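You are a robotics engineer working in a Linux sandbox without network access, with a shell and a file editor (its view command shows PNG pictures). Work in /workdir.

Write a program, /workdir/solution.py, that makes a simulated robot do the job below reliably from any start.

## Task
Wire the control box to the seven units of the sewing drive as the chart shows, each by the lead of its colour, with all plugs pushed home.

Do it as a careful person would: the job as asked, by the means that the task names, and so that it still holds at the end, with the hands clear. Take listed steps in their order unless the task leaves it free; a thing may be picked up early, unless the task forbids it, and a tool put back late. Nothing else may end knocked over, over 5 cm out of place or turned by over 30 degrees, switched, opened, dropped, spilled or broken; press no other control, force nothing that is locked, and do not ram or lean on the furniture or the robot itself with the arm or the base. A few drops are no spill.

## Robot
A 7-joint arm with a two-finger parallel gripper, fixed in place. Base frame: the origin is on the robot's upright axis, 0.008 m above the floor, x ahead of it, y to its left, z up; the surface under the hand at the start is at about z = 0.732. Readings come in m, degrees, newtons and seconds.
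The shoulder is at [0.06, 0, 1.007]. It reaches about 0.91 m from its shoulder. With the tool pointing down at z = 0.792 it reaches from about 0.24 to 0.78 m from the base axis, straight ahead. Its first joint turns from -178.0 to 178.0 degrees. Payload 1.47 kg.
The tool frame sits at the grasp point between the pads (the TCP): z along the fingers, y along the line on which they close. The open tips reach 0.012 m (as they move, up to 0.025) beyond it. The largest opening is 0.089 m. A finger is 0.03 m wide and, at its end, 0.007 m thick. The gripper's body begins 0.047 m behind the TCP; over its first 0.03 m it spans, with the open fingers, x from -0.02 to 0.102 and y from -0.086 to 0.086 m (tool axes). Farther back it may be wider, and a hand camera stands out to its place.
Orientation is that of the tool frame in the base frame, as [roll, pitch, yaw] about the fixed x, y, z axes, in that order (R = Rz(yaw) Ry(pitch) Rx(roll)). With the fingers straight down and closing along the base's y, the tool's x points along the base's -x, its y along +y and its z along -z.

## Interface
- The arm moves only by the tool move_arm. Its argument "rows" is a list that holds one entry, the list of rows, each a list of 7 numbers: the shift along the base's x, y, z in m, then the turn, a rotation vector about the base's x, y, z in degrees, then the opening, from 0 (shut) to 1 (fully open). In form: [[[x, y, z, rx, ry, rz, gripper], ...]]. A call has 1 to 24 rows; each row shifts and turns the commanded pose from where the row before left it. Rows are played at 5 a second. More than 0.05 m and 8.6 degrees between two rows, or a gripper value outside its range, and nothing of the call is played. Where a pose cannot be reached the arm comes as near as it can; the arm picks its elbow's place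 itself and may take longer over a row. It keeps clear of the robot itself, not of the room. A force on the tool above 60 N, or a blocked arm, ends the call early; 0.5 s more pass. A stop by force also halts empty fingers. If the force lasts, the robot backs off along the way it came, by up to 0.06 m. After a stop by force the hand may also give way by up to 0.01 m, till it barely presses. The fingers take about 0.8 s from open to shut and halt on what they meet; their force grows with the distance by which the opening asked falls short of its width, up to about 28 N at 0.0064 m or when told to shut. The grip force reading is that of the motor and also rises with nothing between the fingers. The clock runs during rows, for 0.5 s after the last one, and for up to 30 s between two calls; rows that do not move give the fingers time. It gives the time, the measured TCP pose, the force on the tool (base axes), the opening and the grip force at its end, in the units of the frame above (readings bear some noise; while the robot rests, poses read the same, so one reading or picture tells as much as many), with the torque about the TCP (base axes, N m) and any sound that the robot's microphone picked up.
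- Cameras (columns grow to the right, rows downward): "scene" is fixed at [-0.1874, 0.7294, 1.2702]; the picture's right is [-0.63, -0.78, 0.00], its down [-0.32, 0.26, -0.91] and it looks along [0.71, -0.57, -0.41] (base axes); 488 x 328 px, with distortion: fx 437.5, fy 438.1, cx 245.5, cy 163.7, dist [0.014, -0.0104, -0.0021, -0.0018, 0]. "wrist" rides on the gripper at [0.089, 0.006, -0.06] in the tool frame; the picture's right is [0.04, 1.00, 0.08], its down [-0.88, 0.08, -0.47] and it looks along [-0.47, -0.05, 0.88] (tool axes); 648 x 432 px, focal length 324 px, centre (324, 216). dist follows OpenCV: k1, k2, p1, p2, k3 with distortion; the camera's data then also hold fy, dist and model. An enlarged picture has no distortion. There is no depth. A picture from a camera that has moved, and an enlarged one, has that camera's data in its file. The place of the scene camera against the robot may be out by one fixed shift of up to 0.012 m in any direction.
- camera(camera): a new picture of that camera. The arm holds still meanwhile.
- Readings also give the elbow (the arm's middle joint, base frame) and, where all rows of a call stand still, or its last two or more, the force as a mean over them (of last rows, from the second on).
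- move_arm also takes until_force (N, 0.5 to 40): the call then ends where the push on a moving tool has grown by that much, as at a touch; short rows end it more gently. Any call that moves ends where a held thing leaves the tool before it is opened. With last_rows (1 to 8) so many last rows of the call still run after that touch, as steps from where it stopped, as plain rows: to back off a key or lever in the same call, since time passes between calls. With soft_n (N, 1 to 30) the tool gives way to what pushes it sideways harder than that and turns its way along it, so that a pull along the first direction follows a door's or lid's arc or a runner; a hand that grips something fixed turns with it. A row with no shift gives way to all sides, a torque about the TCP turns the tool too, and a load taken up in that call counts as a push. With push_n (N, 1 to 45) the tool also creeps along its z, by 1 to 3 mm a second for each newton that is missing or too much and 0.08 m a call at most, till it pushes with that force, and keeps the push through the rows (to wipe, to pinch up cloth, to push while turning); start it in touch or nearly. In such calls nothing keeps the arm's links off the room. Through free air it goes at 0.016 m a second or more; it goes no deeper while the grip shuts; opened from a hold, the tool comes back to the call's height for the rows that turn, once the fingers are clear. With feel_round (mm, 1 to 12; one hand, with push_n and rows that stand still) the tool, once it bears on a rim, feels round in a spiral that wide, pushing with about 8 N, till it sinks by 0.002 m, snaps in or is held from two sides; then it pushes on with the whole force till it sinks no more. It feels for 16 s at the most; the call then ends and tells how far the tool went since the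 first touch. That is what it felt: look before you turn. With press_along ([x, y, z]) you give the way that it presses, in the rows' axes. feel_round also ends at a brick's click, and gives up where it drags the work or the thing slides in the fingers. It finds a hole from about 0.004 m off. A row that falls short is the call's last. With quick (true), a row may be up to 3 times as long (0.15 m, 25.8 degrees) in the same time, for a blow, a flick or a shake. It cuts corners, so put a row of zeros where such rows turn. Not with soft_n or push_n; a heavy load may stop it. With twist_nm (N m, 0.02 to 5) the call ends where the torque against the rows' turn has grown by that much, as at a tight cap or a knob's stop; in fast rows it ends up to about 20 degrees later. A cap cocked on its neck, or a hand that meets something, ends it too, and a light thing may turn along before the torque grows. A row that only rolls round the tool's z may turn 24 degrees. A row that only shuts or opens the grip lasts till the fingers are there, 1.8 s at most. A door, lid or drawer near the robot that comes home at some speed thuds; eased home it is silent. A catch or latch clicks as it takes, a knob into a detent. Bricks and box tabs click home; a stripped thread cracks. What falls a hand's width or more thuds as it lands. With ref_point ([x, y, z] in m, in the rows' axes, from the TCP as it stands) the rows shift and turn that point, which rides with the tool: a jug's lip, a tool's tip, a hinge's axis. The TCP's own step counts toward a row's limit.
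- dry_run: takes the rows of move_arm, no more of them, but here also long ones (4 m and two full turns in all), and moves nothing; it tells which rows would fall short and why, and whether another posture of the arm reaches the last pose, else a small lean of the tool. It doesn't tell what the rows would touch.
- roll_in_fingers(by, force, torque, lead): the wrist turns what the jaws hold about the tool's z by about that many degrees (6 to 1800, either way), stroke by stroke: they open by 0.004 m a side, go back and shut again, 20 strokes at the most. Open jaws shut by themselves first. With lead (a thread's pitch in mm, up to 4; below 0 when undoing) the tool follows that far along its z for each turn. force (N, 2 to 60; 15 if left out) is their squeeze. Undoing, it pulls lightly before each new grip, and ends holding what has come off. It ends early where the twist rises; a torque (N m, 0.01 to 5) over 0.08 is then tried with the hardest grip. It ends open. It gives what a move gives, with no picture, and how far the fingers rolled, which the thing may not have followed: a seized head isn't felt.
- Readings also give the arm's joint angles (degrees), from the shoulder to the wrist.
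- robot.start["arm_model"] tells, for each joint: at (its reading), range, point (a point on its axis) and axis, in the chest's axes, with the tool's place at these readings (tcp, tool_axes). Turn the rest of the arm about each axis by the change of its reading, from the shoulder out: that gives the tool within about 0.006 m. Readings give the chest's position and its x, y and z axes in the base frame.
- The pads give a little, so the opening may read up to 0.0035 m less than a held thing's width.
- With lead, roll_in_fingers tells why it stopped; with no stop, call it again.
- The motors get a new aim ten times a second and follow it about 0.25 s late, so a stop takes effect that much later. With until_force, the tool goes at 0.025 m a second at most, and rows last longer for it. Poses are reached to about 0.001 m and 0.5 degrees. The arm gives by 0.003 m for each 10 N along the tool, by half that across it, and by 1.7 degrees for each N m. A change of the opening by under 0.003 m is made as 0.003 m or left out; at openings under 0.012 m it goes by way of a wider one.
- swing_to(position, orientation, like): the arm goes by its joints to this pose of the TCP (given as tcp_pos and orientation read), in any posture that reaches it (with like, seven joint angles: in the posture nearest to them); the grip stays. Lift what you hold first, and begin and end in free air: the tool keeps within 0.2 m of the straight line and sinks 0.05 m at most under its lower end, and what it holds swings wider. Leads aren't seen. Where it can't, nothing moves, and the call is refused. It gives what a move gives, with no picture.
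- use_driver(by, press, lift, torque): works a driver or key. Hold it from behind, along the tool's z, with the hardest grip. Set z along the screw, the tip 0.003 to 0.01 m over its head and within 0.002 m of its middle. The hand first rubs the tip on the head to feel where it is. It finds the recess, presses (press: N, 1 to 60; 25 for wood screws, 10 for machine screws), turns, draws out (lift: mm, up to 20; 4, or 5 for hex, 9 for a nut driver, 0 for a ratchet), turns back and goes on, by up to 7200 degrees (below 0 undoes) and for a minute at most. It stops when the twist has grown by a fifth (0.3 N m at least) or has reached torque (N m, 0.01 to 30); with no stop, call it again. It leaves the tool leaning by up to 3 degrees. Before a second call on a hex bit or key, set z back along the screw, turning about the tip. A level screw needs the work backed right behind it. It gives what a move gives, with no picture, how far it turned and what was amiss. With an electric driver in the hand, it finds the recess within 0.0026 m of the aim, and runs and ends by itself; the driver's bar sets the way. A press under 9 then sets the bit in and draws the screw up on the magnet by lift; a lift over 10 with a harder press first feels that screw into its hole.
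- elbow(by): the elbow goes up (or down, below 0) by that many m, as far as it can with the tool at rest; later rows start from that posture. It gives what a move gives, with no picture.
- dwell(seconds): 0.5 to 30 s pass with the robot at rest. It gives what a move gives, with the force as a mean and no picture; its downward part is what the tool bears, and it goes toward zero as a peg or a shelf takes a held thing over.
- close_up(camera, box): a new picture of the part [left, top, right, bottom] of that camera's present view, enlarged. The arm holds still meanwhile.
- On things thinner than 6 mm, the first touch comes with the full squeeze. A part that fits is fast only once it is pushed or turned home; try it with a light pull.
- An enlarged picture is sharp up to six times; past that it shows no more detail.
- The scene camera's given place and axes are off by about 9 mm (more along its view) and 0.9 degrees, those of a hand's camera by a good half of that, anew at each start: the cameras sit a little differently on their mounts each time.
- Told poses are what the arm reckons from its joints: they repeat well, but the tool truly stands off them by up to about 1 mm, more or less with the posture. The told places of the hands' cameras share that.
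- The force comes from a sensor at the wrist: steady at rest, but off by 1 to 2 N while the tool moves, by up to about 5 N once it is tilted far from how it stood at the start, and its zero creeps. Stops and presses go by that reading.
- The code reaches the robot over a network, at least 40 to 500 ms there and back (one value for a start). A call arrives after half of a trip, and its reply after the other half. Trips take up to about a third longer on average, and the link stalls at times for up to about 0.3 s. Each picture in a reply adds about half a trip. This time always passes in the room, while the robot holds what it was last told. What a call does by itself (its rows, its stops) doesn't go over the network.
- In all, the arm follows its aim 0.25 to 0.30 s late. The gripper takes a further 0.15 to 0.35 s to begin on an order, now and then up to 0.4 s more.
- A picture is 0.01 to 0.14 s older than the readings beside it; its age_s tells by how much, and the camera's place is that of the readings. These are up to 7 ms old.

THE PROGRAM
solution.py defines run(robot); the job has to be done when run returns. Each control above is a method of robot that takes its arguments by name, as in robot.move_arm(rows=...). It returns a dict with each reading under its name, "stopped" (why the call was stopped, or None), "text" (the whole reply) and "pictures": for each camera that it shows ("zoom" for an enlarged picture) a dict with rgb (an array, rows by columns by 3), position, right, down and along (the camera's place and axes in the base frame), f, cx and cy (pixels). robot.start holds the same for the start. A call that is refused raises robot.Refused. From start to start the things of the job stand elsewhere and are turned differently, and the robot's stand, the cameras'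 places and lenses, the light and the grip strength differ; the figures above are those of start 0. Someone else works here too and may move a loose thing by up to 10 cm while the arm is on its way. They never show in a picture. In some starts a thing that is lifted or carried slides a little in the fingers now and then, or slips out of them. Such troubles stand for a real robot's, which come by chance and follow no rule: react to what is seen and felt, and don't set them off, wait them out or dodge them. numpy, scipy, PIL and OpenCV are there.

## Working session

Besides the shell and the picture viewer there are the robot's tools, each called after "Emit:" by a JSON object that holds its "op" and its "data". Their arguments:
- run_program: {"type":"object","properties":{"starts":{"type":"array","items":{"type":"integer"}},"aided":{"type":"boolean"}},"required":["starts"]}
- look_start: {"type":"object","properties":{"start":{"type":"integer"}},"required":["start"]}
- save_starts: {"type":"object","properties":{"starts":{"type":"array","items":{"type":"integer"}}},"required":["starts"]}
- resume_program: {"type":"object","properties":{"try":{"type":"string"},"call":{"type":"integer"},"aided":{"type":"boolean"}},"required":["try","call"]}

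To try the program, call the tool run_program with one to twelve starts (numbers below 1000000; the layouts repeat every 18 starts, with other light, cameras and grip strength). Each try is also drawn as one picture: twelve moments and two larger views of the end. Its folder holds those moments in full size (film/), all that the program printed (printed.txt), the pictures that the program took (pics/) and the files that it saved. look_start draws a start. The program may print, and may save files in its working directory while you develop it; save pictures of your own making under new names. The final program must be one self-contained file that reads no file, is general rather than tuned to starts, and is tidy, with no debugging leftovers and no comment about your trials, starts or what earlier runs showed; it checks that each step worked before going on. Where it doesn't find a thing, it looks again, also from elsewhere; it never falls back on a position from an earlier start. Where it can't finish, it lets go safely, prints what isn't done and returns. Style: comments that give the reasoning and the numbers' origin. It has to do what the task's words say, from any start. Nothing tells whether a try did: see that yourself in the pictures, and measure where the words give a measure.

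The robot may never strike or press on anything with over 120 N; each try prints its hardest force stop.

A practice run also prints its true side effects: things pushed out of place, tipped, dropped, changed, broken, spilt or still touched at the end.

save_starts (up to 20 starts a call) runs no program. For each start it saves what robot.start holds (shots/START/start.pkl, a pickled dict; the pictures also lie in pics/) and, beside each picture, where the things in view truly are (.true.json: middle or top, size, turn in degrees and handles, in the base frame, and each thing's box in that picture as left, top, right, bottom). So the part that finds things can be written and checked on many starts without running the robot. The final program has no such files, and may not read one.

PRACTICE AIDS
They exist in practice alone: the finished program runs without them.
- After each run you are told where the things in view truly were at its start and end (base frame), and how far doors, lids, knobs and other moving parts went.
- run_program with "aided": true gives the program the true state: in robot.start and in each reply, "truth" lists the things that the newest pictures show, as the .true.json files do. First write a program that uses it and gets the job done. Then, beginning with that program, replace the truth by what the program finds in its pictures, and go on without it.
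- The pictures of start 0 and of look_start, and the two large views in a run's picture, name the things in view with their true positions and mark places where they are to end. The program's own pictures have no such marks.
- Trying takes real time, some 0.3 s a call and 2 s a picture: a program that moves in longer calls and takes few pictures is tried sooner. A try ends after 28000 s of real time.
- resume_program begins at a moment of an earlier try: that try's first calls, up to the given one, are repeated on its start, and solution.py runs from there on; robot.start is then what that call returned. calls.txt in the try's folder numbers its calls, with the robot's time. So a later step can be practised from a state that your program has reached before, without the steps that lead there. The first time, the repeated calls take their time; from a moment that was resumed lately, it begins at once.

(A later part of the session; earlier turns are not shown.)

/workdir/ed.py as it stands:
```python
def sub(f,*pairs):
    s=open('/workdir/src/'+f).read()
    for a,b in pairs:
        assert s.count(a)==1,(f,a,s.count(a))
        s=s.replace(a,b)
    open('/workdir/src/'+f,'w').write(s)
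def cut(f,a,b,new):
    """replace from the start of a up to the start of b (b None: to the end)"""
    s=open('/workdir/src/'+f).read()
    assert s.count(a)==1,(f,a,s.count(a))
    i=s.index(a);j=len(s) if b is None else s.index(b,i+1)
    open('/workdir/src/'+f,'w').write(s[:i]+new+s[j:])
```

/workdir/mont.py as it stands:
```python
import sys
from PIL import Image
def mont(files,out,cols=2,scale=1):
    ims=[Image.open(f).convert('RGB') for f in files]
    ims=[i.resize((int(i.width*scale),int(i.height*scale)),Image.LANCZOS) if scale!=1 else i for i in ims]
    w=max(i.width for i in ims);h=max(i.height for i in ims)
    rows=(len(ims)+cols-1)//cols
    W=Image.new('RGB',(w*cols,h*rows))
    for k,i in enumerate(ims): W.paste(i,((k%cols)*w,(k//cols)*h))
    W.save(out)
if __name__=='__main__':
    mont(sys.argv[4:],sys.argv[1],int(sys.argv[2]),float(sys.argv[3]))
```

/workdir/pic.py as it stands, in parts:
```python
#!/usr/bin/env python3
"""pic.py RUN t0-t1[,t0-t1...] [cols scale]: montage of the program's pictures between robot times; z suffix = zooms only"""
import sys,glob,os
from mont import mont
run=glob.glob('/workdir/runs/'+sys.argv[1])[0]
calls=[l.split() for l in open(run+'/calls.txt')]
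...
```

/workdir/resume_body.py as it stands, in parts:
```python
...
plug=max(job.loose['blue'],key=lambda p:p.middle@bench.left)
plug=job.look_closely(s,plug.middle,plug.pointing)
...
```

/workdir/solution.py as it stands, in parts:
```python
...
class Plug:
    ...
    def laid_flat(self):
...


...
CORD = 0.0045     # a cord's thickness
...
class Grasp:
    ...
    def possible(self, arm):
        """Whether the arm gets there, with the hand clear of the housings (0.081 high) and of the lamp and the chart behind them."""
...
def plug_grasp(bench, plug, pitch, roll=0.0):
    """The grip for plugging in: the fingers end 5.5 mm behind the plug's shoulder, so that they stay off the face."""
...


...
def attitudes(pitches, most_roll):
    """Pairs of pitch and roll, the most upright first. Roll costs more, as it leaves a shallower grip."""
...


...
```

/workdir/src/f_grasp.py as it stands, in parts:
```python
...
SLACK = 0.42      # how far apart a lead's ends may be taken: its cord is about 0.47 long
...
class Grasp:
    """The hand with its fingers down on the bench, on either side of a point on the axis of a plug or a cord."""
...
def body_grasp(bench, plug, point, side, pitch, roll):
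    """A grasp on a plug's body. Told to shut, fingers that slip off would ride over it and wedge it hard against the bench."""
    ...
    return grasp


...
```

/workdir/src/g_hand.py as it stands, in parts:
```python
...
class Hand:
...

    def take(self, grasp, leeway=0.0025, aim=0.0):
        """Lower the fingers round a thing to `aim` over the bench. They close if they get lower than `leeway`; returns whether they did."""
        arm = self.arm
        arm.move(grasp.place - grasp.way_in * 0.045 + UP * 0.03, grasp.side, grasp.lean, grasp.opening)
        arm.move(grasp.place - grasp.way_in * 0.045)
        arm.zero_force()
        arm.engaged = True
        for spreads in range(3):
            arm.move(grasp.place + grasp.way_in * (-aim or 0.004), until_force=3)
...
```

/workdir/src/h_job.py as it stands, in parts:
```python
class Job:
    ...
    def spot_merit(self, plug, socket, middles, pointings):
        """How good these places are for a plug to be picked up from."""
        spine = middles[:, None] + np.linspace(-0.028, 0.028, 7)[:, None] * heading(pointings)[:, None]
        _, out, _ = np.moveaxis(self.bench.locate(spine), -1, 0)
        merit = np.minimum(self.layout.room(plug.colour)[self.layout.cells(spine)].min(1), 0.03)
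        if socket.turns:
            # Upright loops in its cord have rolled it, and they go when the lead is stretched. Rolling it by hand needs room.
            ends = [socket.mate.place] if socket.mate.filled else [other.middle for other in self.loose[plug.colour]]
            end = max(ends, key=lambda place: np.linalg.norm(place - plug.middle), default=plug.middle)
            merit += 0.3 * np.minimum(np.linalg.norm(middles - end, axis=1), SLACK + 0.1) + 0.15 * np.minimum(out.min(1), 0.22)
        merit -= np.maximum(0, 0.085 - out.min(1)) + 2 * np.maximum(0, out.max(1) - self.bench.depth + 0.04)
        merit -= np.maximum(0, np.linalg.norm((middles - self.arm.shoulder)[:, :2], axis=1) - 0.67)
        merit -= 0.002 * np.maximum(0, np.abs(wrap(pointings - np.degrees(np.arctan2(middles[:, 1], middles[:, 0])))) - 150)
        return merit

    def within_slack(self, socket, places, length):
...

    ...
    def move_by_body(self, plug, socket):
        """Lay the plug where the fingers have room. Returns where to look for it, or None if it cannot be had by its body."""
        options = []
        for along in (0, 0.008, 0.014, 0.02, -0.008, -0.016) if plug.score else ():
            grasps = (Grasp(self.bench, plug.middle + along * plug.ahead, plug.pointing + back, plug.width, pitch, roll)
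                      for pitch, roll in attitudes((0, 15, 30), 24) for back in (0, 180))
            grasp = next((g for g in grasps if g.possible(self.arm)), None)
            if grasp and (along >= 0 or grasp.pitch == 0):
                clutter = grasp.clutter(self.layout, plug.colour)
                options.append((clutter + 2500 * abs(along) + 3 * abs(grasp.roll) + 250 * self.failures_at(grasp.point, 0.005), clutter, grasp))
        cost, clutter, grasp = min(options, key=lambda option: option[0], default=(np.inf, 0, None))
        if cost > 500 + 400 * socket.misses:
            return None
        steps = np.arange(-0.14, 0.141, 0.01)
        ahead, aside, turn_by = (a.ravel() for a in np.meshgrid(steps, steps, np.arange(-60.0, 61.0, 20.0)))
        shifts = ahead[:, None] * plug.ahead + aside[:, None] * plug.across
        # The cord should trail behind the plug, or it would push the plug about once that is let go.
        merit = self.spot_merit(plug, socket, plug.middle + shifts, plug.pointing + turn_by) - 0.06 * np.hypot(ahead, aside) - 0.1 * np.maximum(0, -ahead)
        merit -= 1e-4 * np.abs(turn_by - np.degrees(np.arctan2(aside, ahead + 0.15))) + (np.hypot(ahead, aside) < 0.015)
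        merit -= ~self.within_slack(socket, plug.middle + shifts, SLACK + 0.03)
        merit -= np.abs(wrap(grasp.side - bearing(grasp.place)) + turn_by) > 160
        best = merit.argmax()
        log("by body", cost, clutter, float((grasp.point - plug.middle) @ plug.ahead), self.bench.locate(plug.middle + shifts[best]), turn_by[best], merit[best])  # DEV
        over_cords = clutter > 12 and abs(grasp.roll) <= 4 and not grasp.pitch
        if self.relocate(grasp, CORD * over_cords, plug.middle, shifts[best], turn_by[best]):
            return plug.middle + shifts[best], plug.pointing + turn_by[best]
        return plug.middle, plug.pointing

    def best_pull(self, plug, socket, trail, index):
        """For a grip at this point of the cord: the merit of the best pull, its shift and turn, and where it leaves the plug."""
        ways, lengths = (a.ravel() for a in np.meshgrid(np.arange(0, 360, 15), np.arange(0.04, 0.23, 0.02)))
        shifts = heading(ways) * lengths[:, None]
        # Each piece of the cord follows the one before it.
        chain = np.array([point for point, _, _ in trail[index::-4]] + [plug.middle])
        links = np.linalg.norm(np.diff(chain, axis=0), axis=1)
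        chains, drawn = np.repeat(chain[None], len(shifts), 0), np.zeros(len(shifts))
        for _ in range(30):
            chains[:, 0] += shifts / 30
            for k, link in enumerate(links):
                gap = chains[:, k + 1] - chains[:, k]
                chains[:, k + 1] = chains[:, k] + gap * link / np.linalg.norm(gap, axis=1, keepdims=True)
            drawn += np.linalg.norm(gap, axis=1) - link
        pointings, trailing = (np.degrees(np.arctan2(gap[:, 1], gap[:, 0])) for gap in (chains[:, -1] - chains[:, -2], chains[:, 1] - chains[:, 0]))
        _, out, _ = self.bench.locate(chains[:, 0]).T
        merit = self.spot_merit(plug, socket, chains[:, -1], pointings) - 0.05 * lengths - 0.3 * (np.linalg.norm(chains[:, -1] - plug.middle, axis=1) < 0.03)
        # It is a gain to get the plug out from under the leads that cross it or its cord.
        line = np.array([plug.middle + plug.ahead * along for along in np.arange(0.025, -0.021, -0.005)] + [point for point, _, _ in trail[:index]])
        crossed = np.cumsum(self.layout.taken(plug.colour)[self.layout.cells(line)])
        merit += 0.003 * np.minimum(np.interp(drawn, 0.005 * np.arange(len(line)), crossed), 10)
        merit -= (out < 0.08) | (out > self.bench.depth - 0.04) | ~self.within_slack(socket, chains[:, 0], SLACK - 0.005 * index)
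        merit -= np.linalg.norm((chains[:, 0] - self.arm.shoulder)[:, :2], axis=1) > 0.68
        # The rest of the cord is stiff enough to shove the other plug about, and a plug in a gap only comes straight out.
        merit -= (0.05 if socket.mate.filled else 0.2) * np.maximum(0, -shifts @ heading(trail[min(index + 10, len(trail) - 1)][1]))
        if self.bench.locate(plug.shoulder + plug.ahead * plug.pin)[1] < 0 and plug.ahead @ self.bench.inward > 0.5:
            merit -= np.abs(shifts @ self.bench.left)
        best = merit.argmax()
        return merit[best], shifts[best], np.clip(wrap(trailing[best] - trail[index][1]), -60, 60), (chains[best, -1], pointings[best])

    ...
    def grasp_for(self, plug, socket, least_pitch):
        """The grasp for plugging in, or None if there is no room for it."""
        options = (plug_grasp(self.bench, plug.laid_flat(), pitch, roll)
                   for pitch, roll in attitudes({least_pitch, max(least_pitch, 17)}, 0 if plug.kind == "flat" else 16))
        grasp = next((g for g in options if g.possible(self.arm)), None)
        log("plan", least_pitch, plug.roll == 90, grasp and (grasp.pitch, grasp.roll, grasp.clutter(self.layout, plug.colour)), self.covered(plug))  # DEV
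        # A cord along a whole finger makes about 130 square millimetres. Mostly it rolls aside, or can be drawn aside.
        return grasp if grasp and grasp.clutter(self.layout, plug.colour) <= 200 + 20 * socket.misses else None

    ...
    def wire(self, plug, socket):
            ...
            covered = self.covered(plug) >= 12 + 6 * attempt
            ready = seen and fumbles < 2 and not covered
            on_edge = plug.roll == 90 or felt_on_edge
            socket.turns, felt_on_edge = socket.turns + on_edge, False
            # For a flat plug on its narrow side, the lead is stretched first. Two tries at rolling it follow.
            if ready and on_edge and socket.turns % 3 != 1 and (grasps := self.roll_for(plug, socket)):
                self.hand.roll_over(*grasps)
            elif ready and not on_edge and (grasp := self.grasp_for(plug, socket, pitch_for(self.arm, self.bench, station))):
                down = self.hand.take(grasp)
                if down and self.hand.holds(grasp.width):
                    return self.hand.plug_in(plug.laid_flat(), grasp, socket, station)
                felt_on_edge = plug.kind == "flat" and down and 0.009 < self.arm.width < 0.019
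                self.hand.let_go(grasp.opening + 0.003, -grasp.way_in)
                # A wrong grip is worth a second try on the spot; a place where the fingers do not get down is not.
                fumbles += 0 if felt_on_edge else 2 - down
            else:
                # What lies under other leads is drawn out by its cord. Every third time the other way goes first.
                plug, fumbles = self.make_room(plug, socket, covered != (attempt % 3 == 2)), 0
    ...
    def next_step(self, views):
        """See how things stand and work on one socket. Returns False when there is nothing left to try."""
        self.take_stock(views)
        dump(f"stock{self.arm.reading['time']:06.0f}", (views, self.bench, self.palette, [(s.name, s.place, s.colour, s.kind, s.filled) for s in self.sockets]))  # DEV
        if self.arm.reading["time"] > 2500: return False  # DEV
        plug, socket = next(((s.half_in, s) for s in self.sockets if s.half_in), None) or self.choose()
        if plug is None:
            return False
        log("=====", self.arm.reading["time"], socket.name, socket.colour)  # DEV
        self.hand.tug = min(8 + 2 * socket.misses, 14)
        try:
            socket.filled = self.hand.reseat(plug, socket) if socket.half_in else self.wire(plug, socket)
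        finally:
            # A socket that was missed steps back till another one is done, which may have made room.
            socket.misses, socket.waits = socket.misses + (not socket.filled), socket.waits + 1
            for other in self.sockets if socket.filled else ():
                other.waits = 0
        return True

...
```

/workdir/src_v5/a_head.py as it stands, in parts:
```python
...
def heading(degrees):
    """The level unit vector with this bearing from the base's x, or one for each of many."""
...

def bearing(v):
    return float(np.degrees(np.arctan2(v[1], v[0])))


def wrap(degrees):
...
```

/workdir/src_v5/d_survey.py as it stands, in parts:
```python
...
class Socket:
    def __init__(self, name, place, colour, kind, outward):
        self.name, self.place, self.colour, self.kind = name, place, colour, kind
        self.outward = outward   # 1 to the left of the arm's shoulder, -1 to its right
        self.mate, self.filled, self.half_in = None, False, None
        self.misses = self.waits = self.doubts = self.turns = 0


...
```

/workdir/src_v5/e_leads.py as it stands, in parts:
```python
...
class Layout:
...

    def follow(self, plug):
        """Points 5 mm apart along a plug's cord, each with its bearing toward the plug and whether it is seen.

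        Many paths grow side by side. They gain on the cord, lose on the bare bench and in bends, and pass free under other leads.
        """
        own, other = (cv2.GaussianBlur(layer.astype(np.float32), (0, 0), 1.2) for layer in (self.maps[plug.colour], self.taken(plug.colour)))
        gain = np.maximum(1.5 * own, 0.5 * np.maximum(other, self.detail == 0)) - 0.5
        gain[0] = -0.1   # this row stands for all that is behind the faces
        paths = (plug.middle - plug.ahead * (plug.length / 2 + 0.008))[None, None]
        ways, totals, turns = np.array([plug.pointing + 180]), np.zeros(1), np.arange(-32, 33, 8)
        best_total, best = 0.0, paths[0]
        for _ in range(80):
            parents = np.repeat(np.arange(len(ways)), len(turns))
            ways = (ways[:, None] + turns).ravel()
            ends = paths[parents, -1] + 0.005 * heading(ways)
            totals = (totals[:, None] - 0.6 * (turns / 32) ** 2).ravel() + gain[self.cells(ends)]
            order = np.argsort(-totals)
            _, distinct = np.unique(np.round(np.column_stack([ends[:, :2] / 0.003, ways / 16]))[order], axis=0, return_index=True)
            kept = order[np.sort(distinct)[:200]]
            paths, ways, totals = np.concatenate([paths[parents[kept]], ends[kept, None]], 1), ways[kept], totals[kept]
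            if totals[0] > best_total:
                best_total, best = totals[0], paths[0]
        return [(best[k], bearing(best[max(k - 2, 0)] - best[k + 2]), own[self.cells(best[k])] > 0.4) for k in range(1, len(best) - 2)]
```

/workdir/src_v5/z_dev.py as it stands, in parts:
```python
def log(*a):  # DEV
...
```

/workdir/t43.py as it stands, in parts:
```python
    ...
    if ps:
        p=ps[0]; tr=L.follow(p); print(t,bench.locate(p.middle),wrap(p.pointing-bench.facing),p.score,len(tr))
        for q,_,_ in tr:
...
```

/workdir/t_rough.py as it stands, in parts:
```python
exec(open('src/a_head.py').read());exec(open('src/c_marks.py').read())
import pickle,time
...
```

View /workdir/v/m.png

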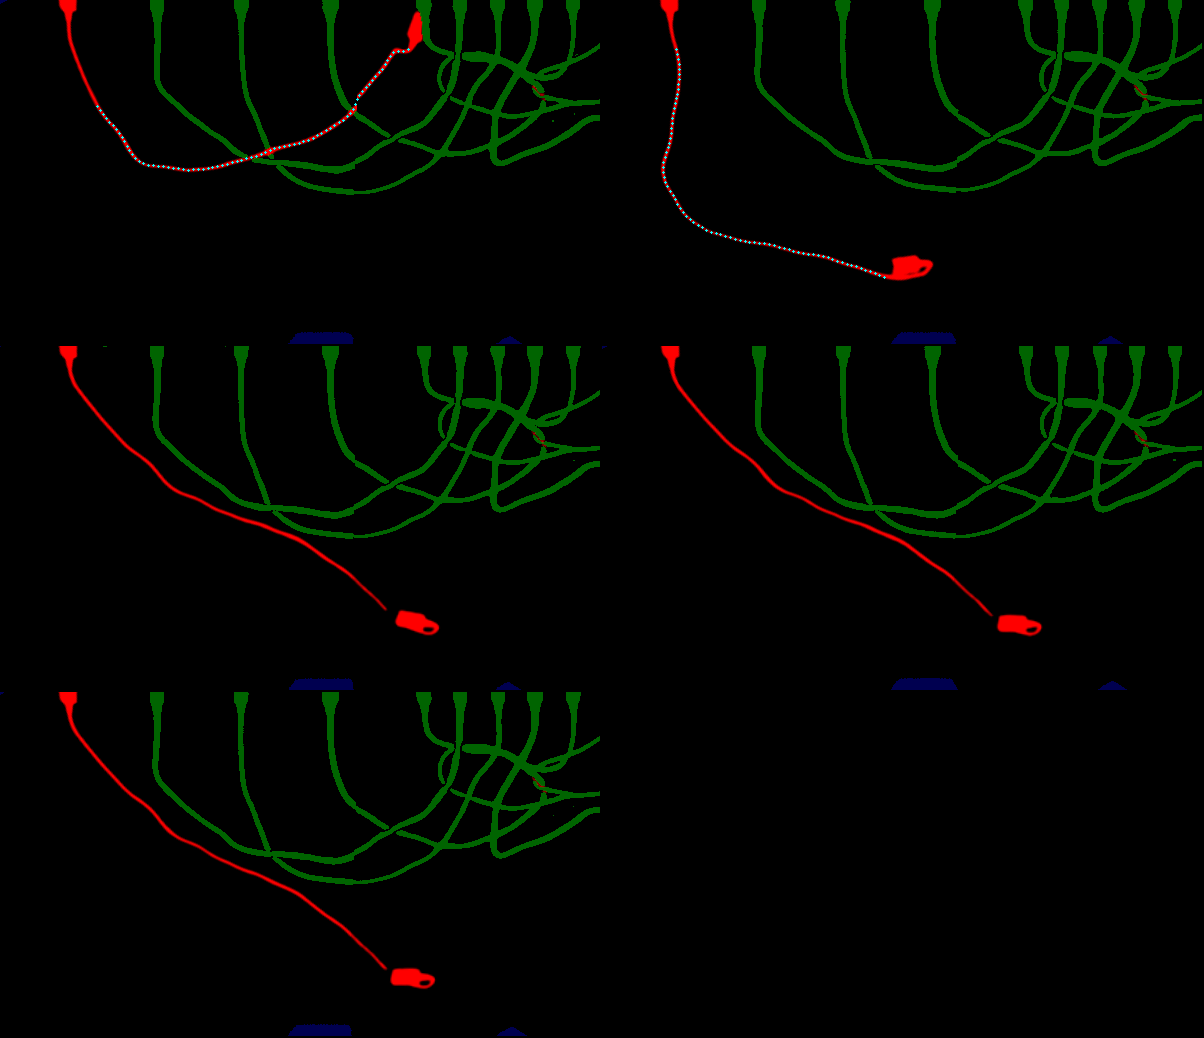

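```bash
cd /workdir && cat > /tmp/e.py <<'E'
from ed import *
sub('e_leads.py',("def follow(self, plug):","def follow(self, plug, starts=(180,)):"),
("""[None, None]
        ways, totals, turns = np.array([plug.pointing + 180]), np.zeros(1), np.arange(-32, 33, 8)
""","""* np.ones((len(starts), 1, 1))
        ways, totals, turns = plug.pointing + np.array(starts), np.zeros(len(starts)), np.arange(-32, 33, 8)
"""),("(plug.length / 2 + 0.008))* np","(plug.length / 2 + 0.008)) * np"),
("""        return [(best[k],""","""        if len(best) < 8 and len(starts) == 1:   # the cord may be folded back beside the plug
            return self.follow(plug, (80, -80))
        return [(best[k],"""))
sub('a_head.py',("""def bearing(v):
    return float(np.degrees(np.arctan2(v[1], v[0])))""","""def bearing(v):
    return np.degrees(np.arctan2(v[..., 1], v[..., 0]))"""))
sub('h_job.py',("np.degrees(np.arctan2(middles[:, 1], middles[:, 0]))","bearing(middles)"),
("""(np.degrees(np.arctan2(gap[:, 1], gap[:, 0])) for gap in (chains[:, -1] - chains[:, -2], chains[:, 1] - chains[:, 0]))""","""bearing(chains[:, -1] - chains[:, -2]), bearing(chains[:, 1] - chains[:, 0])"""),
("""grasps = (Grasp(self.bench, plug.middle + along * plug.ahead, plug.pointing + back, plug.width, pitch, roll)""","""grasps = (body_grasp(self.bench, plug, plug.middle + along * plug.ahead, plug.pointing + back, pitch, roll)"""))
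cut('h_job.py',"        steps = np.arange(-0.14, 0.141, 0.01)\n","        best = merit.argmax()\n        log(\"by body\"","""        # The cord should trail straight behind the plug, or it would push the plug about once that is let go.
        trailing = np.unwrap([plug.pointing] + [way for _, way, _ in self.layout.follow(plug)[:16]], period=360).mean()
        steps = np.arange(-0.14, 0.141, 0.01)
        ahead, aside, turn_by = (a.ravel() for a in np.meshgrid(steps, steps, np.arange(-160.0, 161.0, 20.0)))
        shifts = ahead[:, None] * heading(trailing) + aside[:, None] * heading(trailing + 90)
        askew = np.abs(plug.pointing + turn_by - trailing - np.degrees(np.arctan2(aside, ahead + 0.15)))
        merit = self.spot_merit(plug, socket, plug.middle + shifts, plug.pointing + turn_by) - 0.06 * np.hypot(ahead, aside) - 0.1 * np.maximum(0, -ahead)
        merit -= 1e-4 * askew + 1e-3 * np.maximum(0, askew - 70) + (np.hypot(ahead, aside) < 0.015)
        merit -= ~self.within_slack(socket, plug.middle + shifts, SLACK + 0.03)
        merit -= np.abs(wrap(grasp.side - bearing(grasp.place)) + turn_by + bearing(grasp.place) - bearing(grasp.place + shifts)) > 165
""")
E
cat ed.py; python3 -c "import sys;sys.path.insert(0,'.');exec(open('/tmp/e.py').read())"; python3 -c "import numpy;print(numpy.__version__)"; sed -n '/def move_by_body/,/def best_pull/p' src/h_job.py; sed -i 's/p.score,len(tr))/p.score,len(tr),np.unwrap([p.pointing]+[w for _,w,_ in tr[:16]],period=360).mean()-p.pointing)/' t43.py; python3 t43.py; grep -n "bearing(" src/*.py | grep -v "bearing(\(self\|arm\|grasp\|place\|target\|top\)" | cut -c1-170
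```

```text
def sub(f,*pairs):
    s=open('/workdir/src/'+f).read()
    for a,b in pairs:
        assert s.count(a)==1,(f,a,s.count(a))
        s=s.replace(a,b)
    open('/workdir/src/'+f,'w').write(s)
def cut(f,a,b,new):
    """replace from the start of a up to the start of b (b None: to the end)"""
    s=open('/workdir/src/'+f).read()
    assert s.count(a)==1,(f,a,s.count(a))
    i=s.index(a);j=len(s) if b is None else s.index(b,i+1)
    open('/workdir/src/'+f,'w').write(s[:i]+new+s[j:])
2.3.5
    def move_by_body(self, plug, socket):
        """Lay the plug where the fingers have room. Returns where to look for it, or None if it cannot be had by its body."""
        options = []
        for along in (0, 0.008, 0.014, 0.02, -0.008, -0.016) if plug.score else ():
            grasps = (body_grasp(self.bench, plug, plug.middle + along * plug.ahead, plug.pointing + back, pitch, roll)
                      for pitch, roll in attitudes((0, 15, 30), 24) for back in (0, 180))
            grasp = next((g for g in grasps if g.possible(self.arm)), None)
            if grasp and (along >= 0 or grasp.pitch == 0):
                clutter = grasp.clutter(self.layout, plug.colour)
                options.append((clutter + 2500 * abs(along) + 3 * abs(grasp.roll) + 250 * self.failures_at(grasp.point, 0.005), clutter, grasp))
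        cost, clutter, grasp = min(options, key=lambda option: option[0], default=(np.inf, 0, None))
        if cost > 500 + 400 * socket.misses:
            return None
        # The cord should trail straight behind the plug, or it would push the plug about once that is let go.
        trailing = np.unwrap([plug.pointing] + [way for _, way, _ in self.layout.follow(plug)[:16]], period=360).mean()
        steps = np.arange(-0.14, 0.141, 0.01)
        ahead, aside, turn_by = (a.ravel() for a in np.meshgrid(steps, steps, np.arange(-160.0, 161.0, 20.0)))
        shifts = ahead[:, None] * heading(trailing) + aside[:, None] * heading(trailing + 90)
        askew = np.abs(plug.pointing + turn_by - trailing - np.degrees(np.arctan2(aside, ahead + 0.15)))
        merit = self.spot_merit(plug, socket, plug.middle + shifts, plug.pointing + turn_by) - 0.06 * np.hypot(ahead, aside) - 0.1 * np.maximum(0, -ahead)
        merit -= 1e-4 * askew + 1e-3 * np.maximum(0, askew - 70) + (np.hypot(ahead, aside) < 0.015)
        merit -= ~self.within_slack(socket, plug.middle + shifts, SLACK + 0.03)
        merit -= np.abs(wrap(grasp.side - bearing(grasp.place)) + turn_by + bearing(grasp.place) - bearing(grasp.place + shifts)) > 165
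        best = merit.argmax()
        log("by body", cost, clutter, float((grasp.point - plug.middle) @ plug.ahead), self.bench.locate(plug.middle + shifts[best]), turn_by[best], merit[best])  # DEV
        over_cords = clutter > 12 and abs(grasp.roll) <= 4 and not grasp.pitch
        if self.relocate(grasp, CORD * over_cords, plug.middle, shifts[best], turn_by[best]):
            return plug.middle + shifts[best], plug.pointing + turn_by[best]
        return plug.middle, plug.pointing

    def best_pull(self, plug, socket, trail, index):
001574 [-0.0796  0.0277  0.006 ] 25.132626850710494 0.8008620738983154 78 19.019976278180962
001835 [-0.1959  0.2661  0.006 ] 57.132626850710494 0.4835115969181061 78 46.71289902451025
002016 [-0.089   0.2732  0.006 ] -77.8673731492895 0.9077906608581543 78 185.38778425272466
002196 [-0.0888  0.2764  0.006 ] -86.8673731492895 0.9172419905662537 78 191.07729762953204
002377 [-0.0932  0.2837  0.006 ] -87.8673731492895 0.9156041145324707 78 192.67814194772973
src/a_head.py:22:def bearing(v):
src/b_arm.py:121:        self.side += wrap(bearing((self.axes @ hand_axes(0, self.lean).T)[:, 0]) - self.side)
src/c_marks.py:42:        if abs(wrap(bearing(span) - bearing(middle) + 90)) > 45:
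src/e_leads.py:205:        return end, bearing(end - points[np.linalg.norm(points - end, axis=1) < 0.03].mean(0))
src/e_leads.py:231:        return [(best[k], bearing(best[max(k - 2, 0)] - best[k + 2]), own[self.cells(best[k])] > 0.4) for k in range(1, len(best) - 2)]
src/h_job.py:161:        merit -= 0.002 * np.maximum(0, np.abs(wrap(pointings - bearing(middles))) - 150)
src/h_job.py:224:        pointings, trailing = bearing(chains[:, -1] - chains[:, -2]), bearing(chains[:, 1] - chains[:, 0])
```

```bash
cd /workdir && sed -i 's/reading\["time"\] > 2500/reading["time"] > 2800/' src/h_job.py && echo "034_start42 2016" > resume.txt && echo "job.run()" > resume_body.py && ./build.sh && cat resume_tail.py >> solution.py
```

```text
(no output)
```

Emit:
{"op": "resume_program", "data": {"try": "034_start42", "call": 1174, "aided": true}}

```text
start 42: the program ran to its end; ended at 2829 s after 421 calls; force stops 0; side effects: none; picture: runs/035_start42/film.png
truly, at the start (base frame, m): blue lead middle [0.406, 0.379, 0.743]; blue plug middle [0.299, 0.609, 0.746], turned 24.0 degrees; blue plug middle [0.58, 0.211, 0.746], turned -105.0 degrees; green lead middle [0.487, 0.399, 0.743]; green plug middle [0.352, 0.602, 0.746], turned 14.0 degrees; green plug middle [0.624, 0.199, 0.746], turned -172.0 degrees; yellow lead middle [0.29, 0.378, 0.745]; yellow plug middle [0.132, 0.58, 0.746], turned 43.0 degrees; yellow plug middle [0.435, 0.166, 0.746], turned -152.0 degrees; red lead middle [0.398, 0.306, 0.744]; red plug middle [0.244, 0.488, 0.746], turned -4.0 degrees; red plug middle [0.612, 0.175, 0.746], turned -110.0 degrees; white lead middle [0.451, 0.19, 0.745]; white plug middle [0.238, 0.324, 0.746], turned 53.0 degrees; white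 plug middle [0.671, 0.09, 0.746], turned -89.0 degrees; orange lead middle [0.377, 0.408, 0.746]
truly, at the end (base frame, m): blue lead middle [0.373, 0.504, 0.766]; blue plug middle [0.306, 0.699, 0.783], turned -49.0 degrees; blue plug middle [0.478, 0.486, 0.783], turned -50.0 degrees; green lead middle [0.452, 0.403, 0.769]; green plug middle [0.426, 0.553, 0.782], turned -50.0 degrees; green plug middle [0.499, 0.461, 0.782], turned -52.0 degrees; yellow lead middle [0.403, 0.429, 0.759]; yellow plug middle [0.372, 0.618, 0.783], turned -49.0 degrees; yellow plug middle [0.521, 0.435, 0.783], turned -51.0 degrees; red lead middle [0.538, 0.226, 0.758]; red plug middle [0.54, 0.408, 0.782], turned -52.0 degrees; red plug middle [0.707, 0.202, 0.782], turned -51.0 degrees; white lead middle [0.576, 0.195, 0.76]; white plug middle [0.561, 0.382, 0.782], turned -51.0 degrees; white plug middle [0.754, 0.143, 0.782], turned -52.0 degrees; orange lead middle [0.511, 0.303, 0.758]
```

```bash
cd /workdir; ./lg 035_start42 150 | grep -v "^plan"; python3 pic.py 035_start42 2016-2900z 6 0.42
```

```text
===== 2029.7 port 7 purple
close purple [([-0.0869, 0.2731, 0.006], -83, 0.51, 20)]
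spread 0.0037
spread 0.0037
take 7 0 0.0 height 0.0086 width 0 wanted 0.0138
close purple [([-0.0885, 0.2753, 0.006], -81, 0.5, 20)]
by body 14 14 0.0 [-0.0826, 0.2562, 0.006] 160.0 0.0268
take 0 0 0.0045 height 0.0043 width 0.0177 wanted 0.0168
close purple []
close purple []
close purple [([-0.0516, 0.2261, 0.006], -26, 0.94, 0)]
spread 0.0037
take 7 0 0.0 height 0.0096 width 0 wanted 0.0138
close purple [([-0.0564, 0.228, 0.006], -31, 0.91, 0)]
by body 50.0 15 0.014 [-0.0623, 0.2574, 0.006] 140.0 0.0279
take 0 0 0.0045 height 0.005 width 0.0153 wanted 0.0138
close purple [([-0.0574, 0.2619, 0.006], 46, 0.9, 0)]
spread 0.004
spread 0.0081
take 7 0 0.0 height 0.0103 width 0 wanted 0.0138
close purple [([-0.0636, 0.2529, 0.006], 41, 0.92, 0)]
by cord [-0.1013, 0.2312, 0.0022] [-0.0994, -0.0107, 0.0] [-0.1329, 0.233, 0.006] -40.516 0.0262 0.003
take 0 0 0.0 height 0.0007 width 0.0027 wanted 0.0075
close purple [([-0.1633, 0.2102, 0.006], -18, 0.81, 90)]
===== 2238.4 port 7 purple
close purple [([-0.1622, 0.2123, 0.006], -17, 0.92, 0)]
spread 0.0037
spread 0.0074
take 7 0 0.0 height 0.0106 width 0 wanted 0.0138
close purple [([-0.1716, 0.2151, 0.006], -25, 0.92, 0)]
by cord [-0.1966, 0.2355, 0.0022] [-0.0623, 0.0502, 0.0] [-0.2102, 0.2507, 0.006] -28.7374 0.0308 0.0028
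take 0 0 0.0 height 0.0007 width 0.0027 wanted 0.0075
close purple [([-0.2477, 0.2601, 0.006], -66, 0.75, 90)]
by body 11 11 0.0 [-0.0835, 0.2875, 0.006] 160.0 0.1828
take 0 0 0.0 height 0.0004 width 0.0141 wanted 0.0112
close purple [([-0.0744, 0.2908, 0.006], 36, 0.93, 0)]
spread 0.0043
take 7 0 0.0 height 0.0104 width 0 wanted 0.0138
close purple [([-0.0806, 0.287, 0.006], 33, 0.92, 0)]
by cord [-0.112, 0.2742, 0.0022] [-0.079, 0.0123, 0.0] [-0.1303, 0.2853, 0.006] -60.0 0.1829 0.0032
take 0 0 0.0 height 0.0006 width 0.0027 wanted 0.0075
close purple []
close purple [([-0.1704, 0.2637, 0.006], -41, 0.81, 90)]
take 0 -24 0.0 height -0.0002 width 0.0072 wanted 0.009
rolled 53 0.0017 0.0069
close purple []
close purple [([-0.0915, 0.2829, 0.006], 1, 0.77, 90)]
===== 2469.9 port 7 purple
close purple [([-0.0932, 0.2827, 0.006], 0, 0.92, 0)]
spread 0.0031
spread 0.0043
take 7 0 0.0 height 0.0106 width 0 wanted 0.0138
close purple [([-0.0995, 0.283, 0.006], 5, 0.92, 0)]
by body 37.0 2 0.014 [-0.037, 0.2321, 0.006] 100.0 0.1926
take 0 0 0.0 height 0.001 width 0.0141 wanted 0.0138
close purple [([-0.0396, 0.2341, 0.006], 55, 0.91, 90)]
spread 0.0031
spread 0.0026
take 0 24 0.0 height 0.0023 width 0.0 wanted 0.009
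close purple [([-0.0323, 0.2315, 0.006], 31, 0.94, 0)]
spread 0.004
take 7 0 0.0 height 0.0098 width 0 wanted 0.0138
close purple [([-0.0352, 0.2325, 0.006], 35, 0.92, 0)]
by body 32 32 0.0 [-0.0603, 0.2635, 0.006] 100.0 0.1938
take 0 0 0.0045 height 0.0048 width 0.0159 wanted 0.0138
close purple [([-0.0477, 0.2664, 0.006], 77, 0.91, 0)]
spread 0.0043
take 7 0 0.0 height 0.0104 width 0 wanted 0.0138
close purple [([-0.0504, 0.2591, 0.006], 73, 0.92, 0)]
===== 2660.8 port 7 purple
close purple [([-0.0503, 0.2593, 0.006], 73, 0.92, 0)]
spread 0.0039
take 7 0 0.0 height 0.0102 width 0 wanted 0.0138
close purple [([-0.0525, 0.253, 0.006], 70, 0.92, 0)]
by body 4 4 0.0 [-0.0688, 0.2646, 0.006] 60.0 0.1918
spread 0.0038
take 0 0 0.0 height 0.0113 width 0 wanted 0.0138
close purple [([-0.0548, 0.2488, 0.006], 70, 0.92, 0)]
spread 0.0039
take 7 0 0.0 height 0.0102 width 0 wanted 0.0138
close purple [([-0.0552, 0.2402, 0.006], 69, 0.93, 0)]
by body 5 5 0.0 [-0.0656, 0.2747, 0.006] 60.0 0.1935
take 0 0 0.0 height 0.001 width 0.0144 wanted 0.0138
close purple [([-0.0651, 0.2876, 0.006], 86, 0.95, 0)]
spread 0.004
take 7 0 0.0 height 0.0099 width 0 wanted 0.0138
close purple [([-0.0657, 0.2815, 0.006], 80, 0.92, 0)]
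by cord [-0.0999, 0.2404, 0.0022] [-0.0732, 0.0324, 0.0] [-0.1073, 0.2653, 0.006] -60.0 0.188 0.003
take 0 0 0.0 height 0.0006 width 0.0027 wanted 0.0075
close purple [([-0.1205, 0.2627, 0.006], 15, 0.88, 0)]
[('1187', '2034.7'), ('1205', '2063.3'), ('1218', '2093.1'), ('1219', '2093.7'), ('1228', '2111.1'), ('1241', '2132.2'), ('1253', '2159.7'), ('1271', '2189.9'), ('1284', '2221.3'), ('1298', '2246.2'), ('1316', '2275.2'), ('1329', '2305.8'), ('1343', '2346.5'), ('1356', '2369.6'), ('1369', '2400.7'), ('1370', '2401.3'), ('1388', '2456.5'), ('1389', '2457.2'), ('1402', '2477.6'), ('1420', '2506.4'), ('1433', '2534.9'), ('1455', '2571.4'), ('1468', '2594.0'), ('1481', '2621.8'), ('1494', '2645.1'), ('1507', '2668.3'), ('1520', '2689.6'), ('1533', '2710.8'), ('1546', '2731.9'), ('1559', '2759.2'), ('1572', '2781.5'), ('1585', '2811.3')]
```

View /workdir/v/m.png

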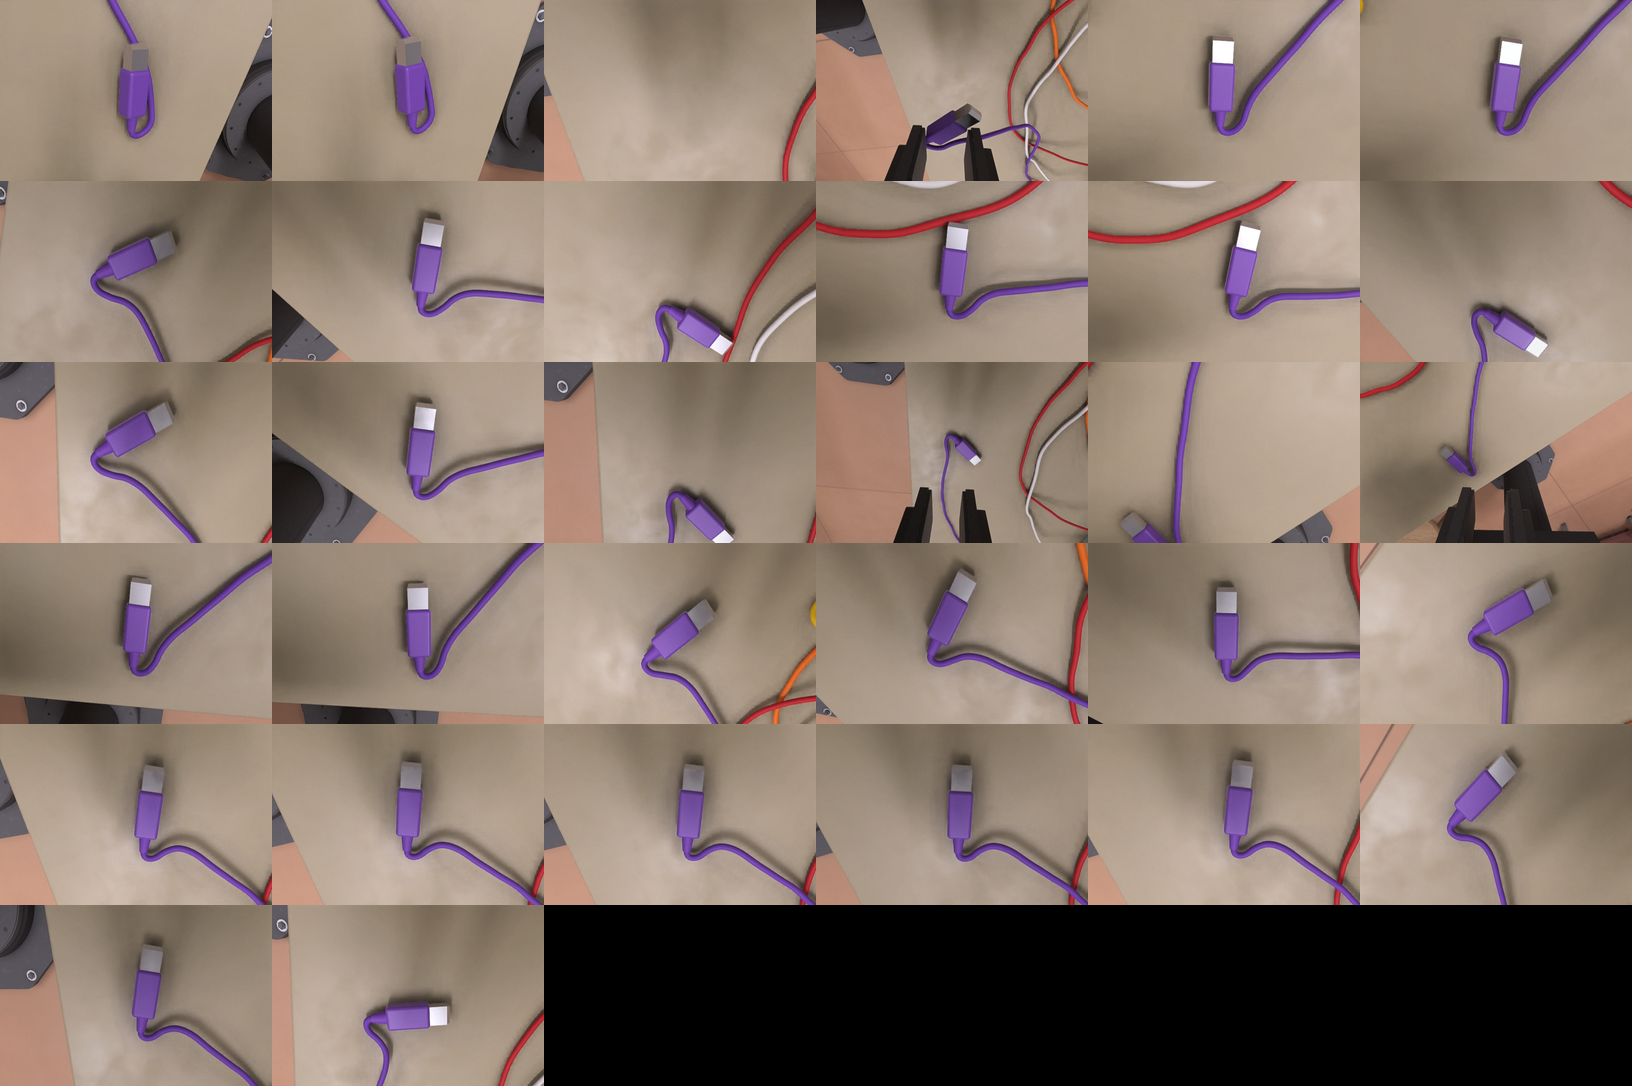

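```bash
cd /workdir && cat > /tmp/e.py <<'E'
from ed import *
sub('d_survey.py',("self.misses = self.waits = self.doubts = self.turns = 0","""self.misses = self.waits = 0   # attempts that failed, in all and since any socket was last filled
        # How often its plug was found not home, on its narrow side, and with a cord under the fingers.
        self.doubts = self.turns = self.stumbles = 0"""))
sub('h_job.py',("""        options = (plug_grasp(self.bench, plug.laid_flat(), pitch, roll)
                   for pitch, roll in attitudes({least_pitch, max(least_pitch, 17)}, 0 if plug.kind == "flat" else 16))
        grasp = next((g for g in options if g.possible(self.arm)), None)
""","""        options = attitudes({least_pitch, max(least_pitch, 17)}, 0 if plug.kind == "flat" else 16)
        if socket.stumbles > 1 and plug.kind != "flat":   # a roll of 12 degrees keeps one finger or the other above a cord
            options.insert(0, (least_pitch, 12 * (-1) ** socket.stumbles))
        grasps = (plug_grasp(self.bench, plug.laid_flat(), pitch, roll) for pitch, roll in options)
        grasp = next((g for g in grasps if g.possible(self.arm)), None)
"""),("""                down = self.hand.take(grasp)
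""","""                # A kink in its own cord goes wherever the plug is laid. A flat plug can be held above that.
                height = 0.8 * CORD * (socket.stumbles > 1 and plug.kind == "flat")
                down = self.hand.take(grasp, height + 0.0025, height)
                socket.stumbles += not down
"""))
sub('g_hand.py',("def take(self, grasp, leeway=0.0025, aim=0.0):","def take(self, grasp, leeway, aim=0.0):"))
E
python3 -c "import sys;sys.path.insert(0,'.');exec(open('/tmp/e.py').read())"; ./build.sh && cat resume_tail.py >> solution.py
```

```text
(no output)
```

Emit:
{"op": "resume_program", "data": {"try": "034_start42", "call": 1174, "aided": true}}

```text
start 42: the program ran to its end; ended at 2856 s after 411 calls; force stops 0; side effects: none; picture: runs/036_start42/film.png
truly, at the start (base frame, m): blue lead middle [0.406, 0.379, 0.743]; blue plug middle [0.299, 0.609, 0.746], turned 24.0 degrees; blue plug middle [0.58, 0.211, 0.746], turned -105.0 degrees; green lead middle [0.487, 0.399, 0.743]; green plug middle [0.352, 0.602, 0.746], turned 14.0 degrees; green plug middle [0.624, 0.199, 0.746], turned -172.0 degrees; yellow lead middle [0.29, 0.378, 0.745]; yellow plug middle [0.132, 0.58, 0.746], turned 43.0 degrees; yellow plug middle [0.435, 0.166, 0.746], turned -152.0 degrees; red lead middle [0.398, 0.306, 0.744]; red plug middle [0.244, 0.488, 0.746], turned -4.0 degrees; red plug middle [0.612, 0.175, 0.746], turned -110.0 degrees; white lead middle [0.451, 0.19, 0.745]; white plug middle [0.238, 0.324, 0.746], turned 53.0 degrees; white plug middle [0.671, 0.09, 0.746], turned -89.0 degrees; orange lead middle [0.377, 0.408, 0.746]
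truly, at the end (base frame, m): blue lead middle [0.373, 0.504, 0.766]; blue plug middle [0.306, 0.699, 0.783], turned -49.0 degrees; blue plug middle [0.478, 0.486, 0.783], turned -50.0 degrees; green lead middle [0.452, 0.403, 0.769]; green plug middle [0.426, 0.553, 0.782], turned -50.0 degrees; green plug middle [0.499, 0.461, 0.782], turned -51.0 degrees; yellow lead middle [0.403, 0.43, 0.759]; yellow plug middle [0.372, 0.618, 0.783], turned -49.0 degrees; yellow plug middle [0.521, 0.435, 0.783], turned -51.0 degrees; red lead middle [0.538, 0.226, 0.758]; red plug middle [0.54, 0.408, 0.782], turned -52.0 degrees; red plug middle [0.707, 0.202, 0.782], turned -51.0 degrees; white lead middle [0.576, 0.197, 0.759]; white plug middle [0.561, 0.382, 0.782], turned -51.0 degrees; white plug middle [0.754, 0.144, 0.782], turned -52.0 degrees; orange lead middle [0.511, 0.303, 0.758]
```

```bash
cd /workdir; ./lg 036_start42 150 | grep -v "^plan"; grep "^held\|^profile" runs/036_start42/log.txt | cut -c1-400
```

```text
===== 2029.8 port 7 purple
close purple [([-0.087, 0.2732, 0.006], -82, 0.51, 20)]
spread 0.0037
spread 0.0036
take 7 0 0.0 height 0.0035 width 0 wanted 0.0138
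close purple [([-0.0866, 0.2727, 0.006], -75, 0.52, 20)]
by body 20 20 0.0 [-0.1307, 0.2655, 0.006] -80.0 0.0164
take 0 0 0.0045 height 0.0045 width 0.0177 wanted 0.0168
close purple [([-0.1299, 0.2649, 0.006], -145, 0.47, 20)]
spread 0.004
take 7 0 0.0 height 0.0097 width 0 wanted 0.0138
close purple [([-0.1267, 0.2631, 0.006], -129, 0.56, 20)]
by body 22 22 0.0 [-0.1861, 0.1183, 0.006] -40.0 -0.192
take 0 0 0.0045 height 0.0049 width 0.018 wanted 0.0168
close purple []
close purple []
close purple [([-0.1858, 0.1164, 0.006], -170, 0.54, 20)]
take 7 0 0.0036 height 0.0044 width 0.0183 wanted 0.0138
close purple []
close purple []
close purple [([-0.185, 0.1165, 0.006], -169, 0.55, 20)]
by cord [-0.184, 0.1264, 0.0022] [-0.1179, 0.1615, 0.0] [-0.2685, 0.2419, 0.006] -60.0 0.1292 0.072
take 0 0 0.0 height 0.0185 width 0 wanted 0.0075
close purple []
close purple [([-0.1767, 0.1199, 0.006], -174, 0.45, 20)]
===== 2255.8 port 7 purple
close purple [([-0.1774, 0.1201, 0.006], -174, 0.54, 20)]
take 7 0 0.0036 height 0.0044 width 0.018 wanted 0.0138
close purple [([-0.1754, 0.1209, 0.006], -174, 0.5, 20)]
by cord [-0.1902, 0.1513, 0.0022] [-0.179, -0.0192, 0.0] [-0.1698, 0.1249, 0.006] 49.8205 -0.1963 0.0662
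spread 0.005
spread 0.0052
take 0 0 0.0 height 0.0072 width 0 wanted 0.0075
close purple [([-0.1645, 0.1215, 0.006], -175, 0.47, 20)]
spread 0.0071
spread 0.0072
take 7 0 0.0036 height 0.0071 width 0 wanted 0.0138
close purple [([-0.1633, 0.1221, 0.006], -175, 0.49, 20)]
by body 28.0 8 0.008 [-0.1817, 0.2652, 0.006] 0.0 0.1375
spread 0.0036
spread 0.0036
take 0 0 0.0 height 0.0035 width 0.0177 wanted 0.0168
close purple [([-0.1831, 0.2611, 0.006], -155, 0.57, 20)]
take 7 0 0.0036 height 0.0042 width 0.018 wanted 0.0138
close purple [([-0.181, 0.2632, 0.006], -149, 0.48, 20)]
spread 0.0029
spread 0.003
take 0 24 0.0 height 0.0028 width 0.0 wanted 0.009
close purple [([-0.1758, 0.2706, 0.006], -118, 0.52, 0)]
===== 2473.8 port 7 purple
close purple [([-0.1758, 0.2724, 0.006], -124, 0.5, 20)]
take 7 0 0.0036 height 0.0043 width 0.018 wanted 0.0138
close purple [([-0.1743, 0.2723, 0.006], -115, 0.5, 20)]
by body 24 24 0.0 [-0.0644, 0.268, 0.006] -40.0 0.1304
take 0 0 0.0045 height 0.0042 width 0.018 wanted 0.0168
close purple [([-0.0793, 0.2665, 0.006], -130, 0.85, 20)]
take 7 0 0.0036 height 0.0037 width 0.018 wanted 0.0138
close purple [([-0.0796, 0.2665, 0.006], -126, 0.86, 20)]
take 0 24 0.0 height 0.0006 width 0.0069 wanted 0.009
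rolled -53 0.0 0.0069
close purple [([-0.0796, 0.2675, 0.006], -126, 0.79, 20)]
take 7 0 0.0036 height 0.0036 width 0.0177 wanted 0.0138
close purple [([-0.0796, 0.2675, 0.006], -125, 0.79, 20)]
take 0 -24 0.0 height 0.0001 width 0.0069 wanted 0.009
rolled 53 0.0003 0.0069
close purple [([-0.0647, 0.2813, 0.006], -113, 0.89, 20)]
===== 2681.9 port 7 purple
close purple [([-0.0651, 0.2813, 0.006], -113, 0.92, 20)]
take 7 0 0.0036 height 0.0045 width 0.0168 wanted 0.0138
close purple [([-0.0642, 0.2799, 0.006], -118, 0.92, 20)]
by body 20.0 0 0.008 [-0.0555, 0.2593, 0.006] -40.0 0.1873
take 0 0 0.0 height 0.0007 width 0.0171 wanted 0.0168
close purple [([-0.0536, 0.2605, 0.006], -161, 0.93, 20)]
take 7 0 0.0036 height 0.0037 width 0.0177 wanted 0.0138
close purple [([-0.0534, 0.2594, 0.006], -167, 0.93, 20)]
spread 0.004
spread 0.0037
take 0 -24 0.0 height 0.0034 width 0.0051 wanted 0.009
rolled 53 0.0483 0.0051
SNAG [0.1, 0.0, 0.2]
close purple [([-0.0474, 0.2643, 0.006], -140, 0.92, 20)]
take 7 0 0.0036 height 0.0038 width 0.0147 wanted 0.0138
plug in port 7 purple [0.0202, -0.0, 0.0279] 7 0.0
held purple [-3.8, -1.03, 3.5] 15.5 0.3922
```

```bash
cd /workdir && python3 pic.py 036_start42 2670-2900z 4 0.55
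```

```text
[('1492', '2670.0'), ('1502', '2690.6'), ('1511', '2707.6'), ('1524', '2733.9'), ('1533', '2751.0'), ('1563', '2806.8'), ('1570', '2826.9')]
```

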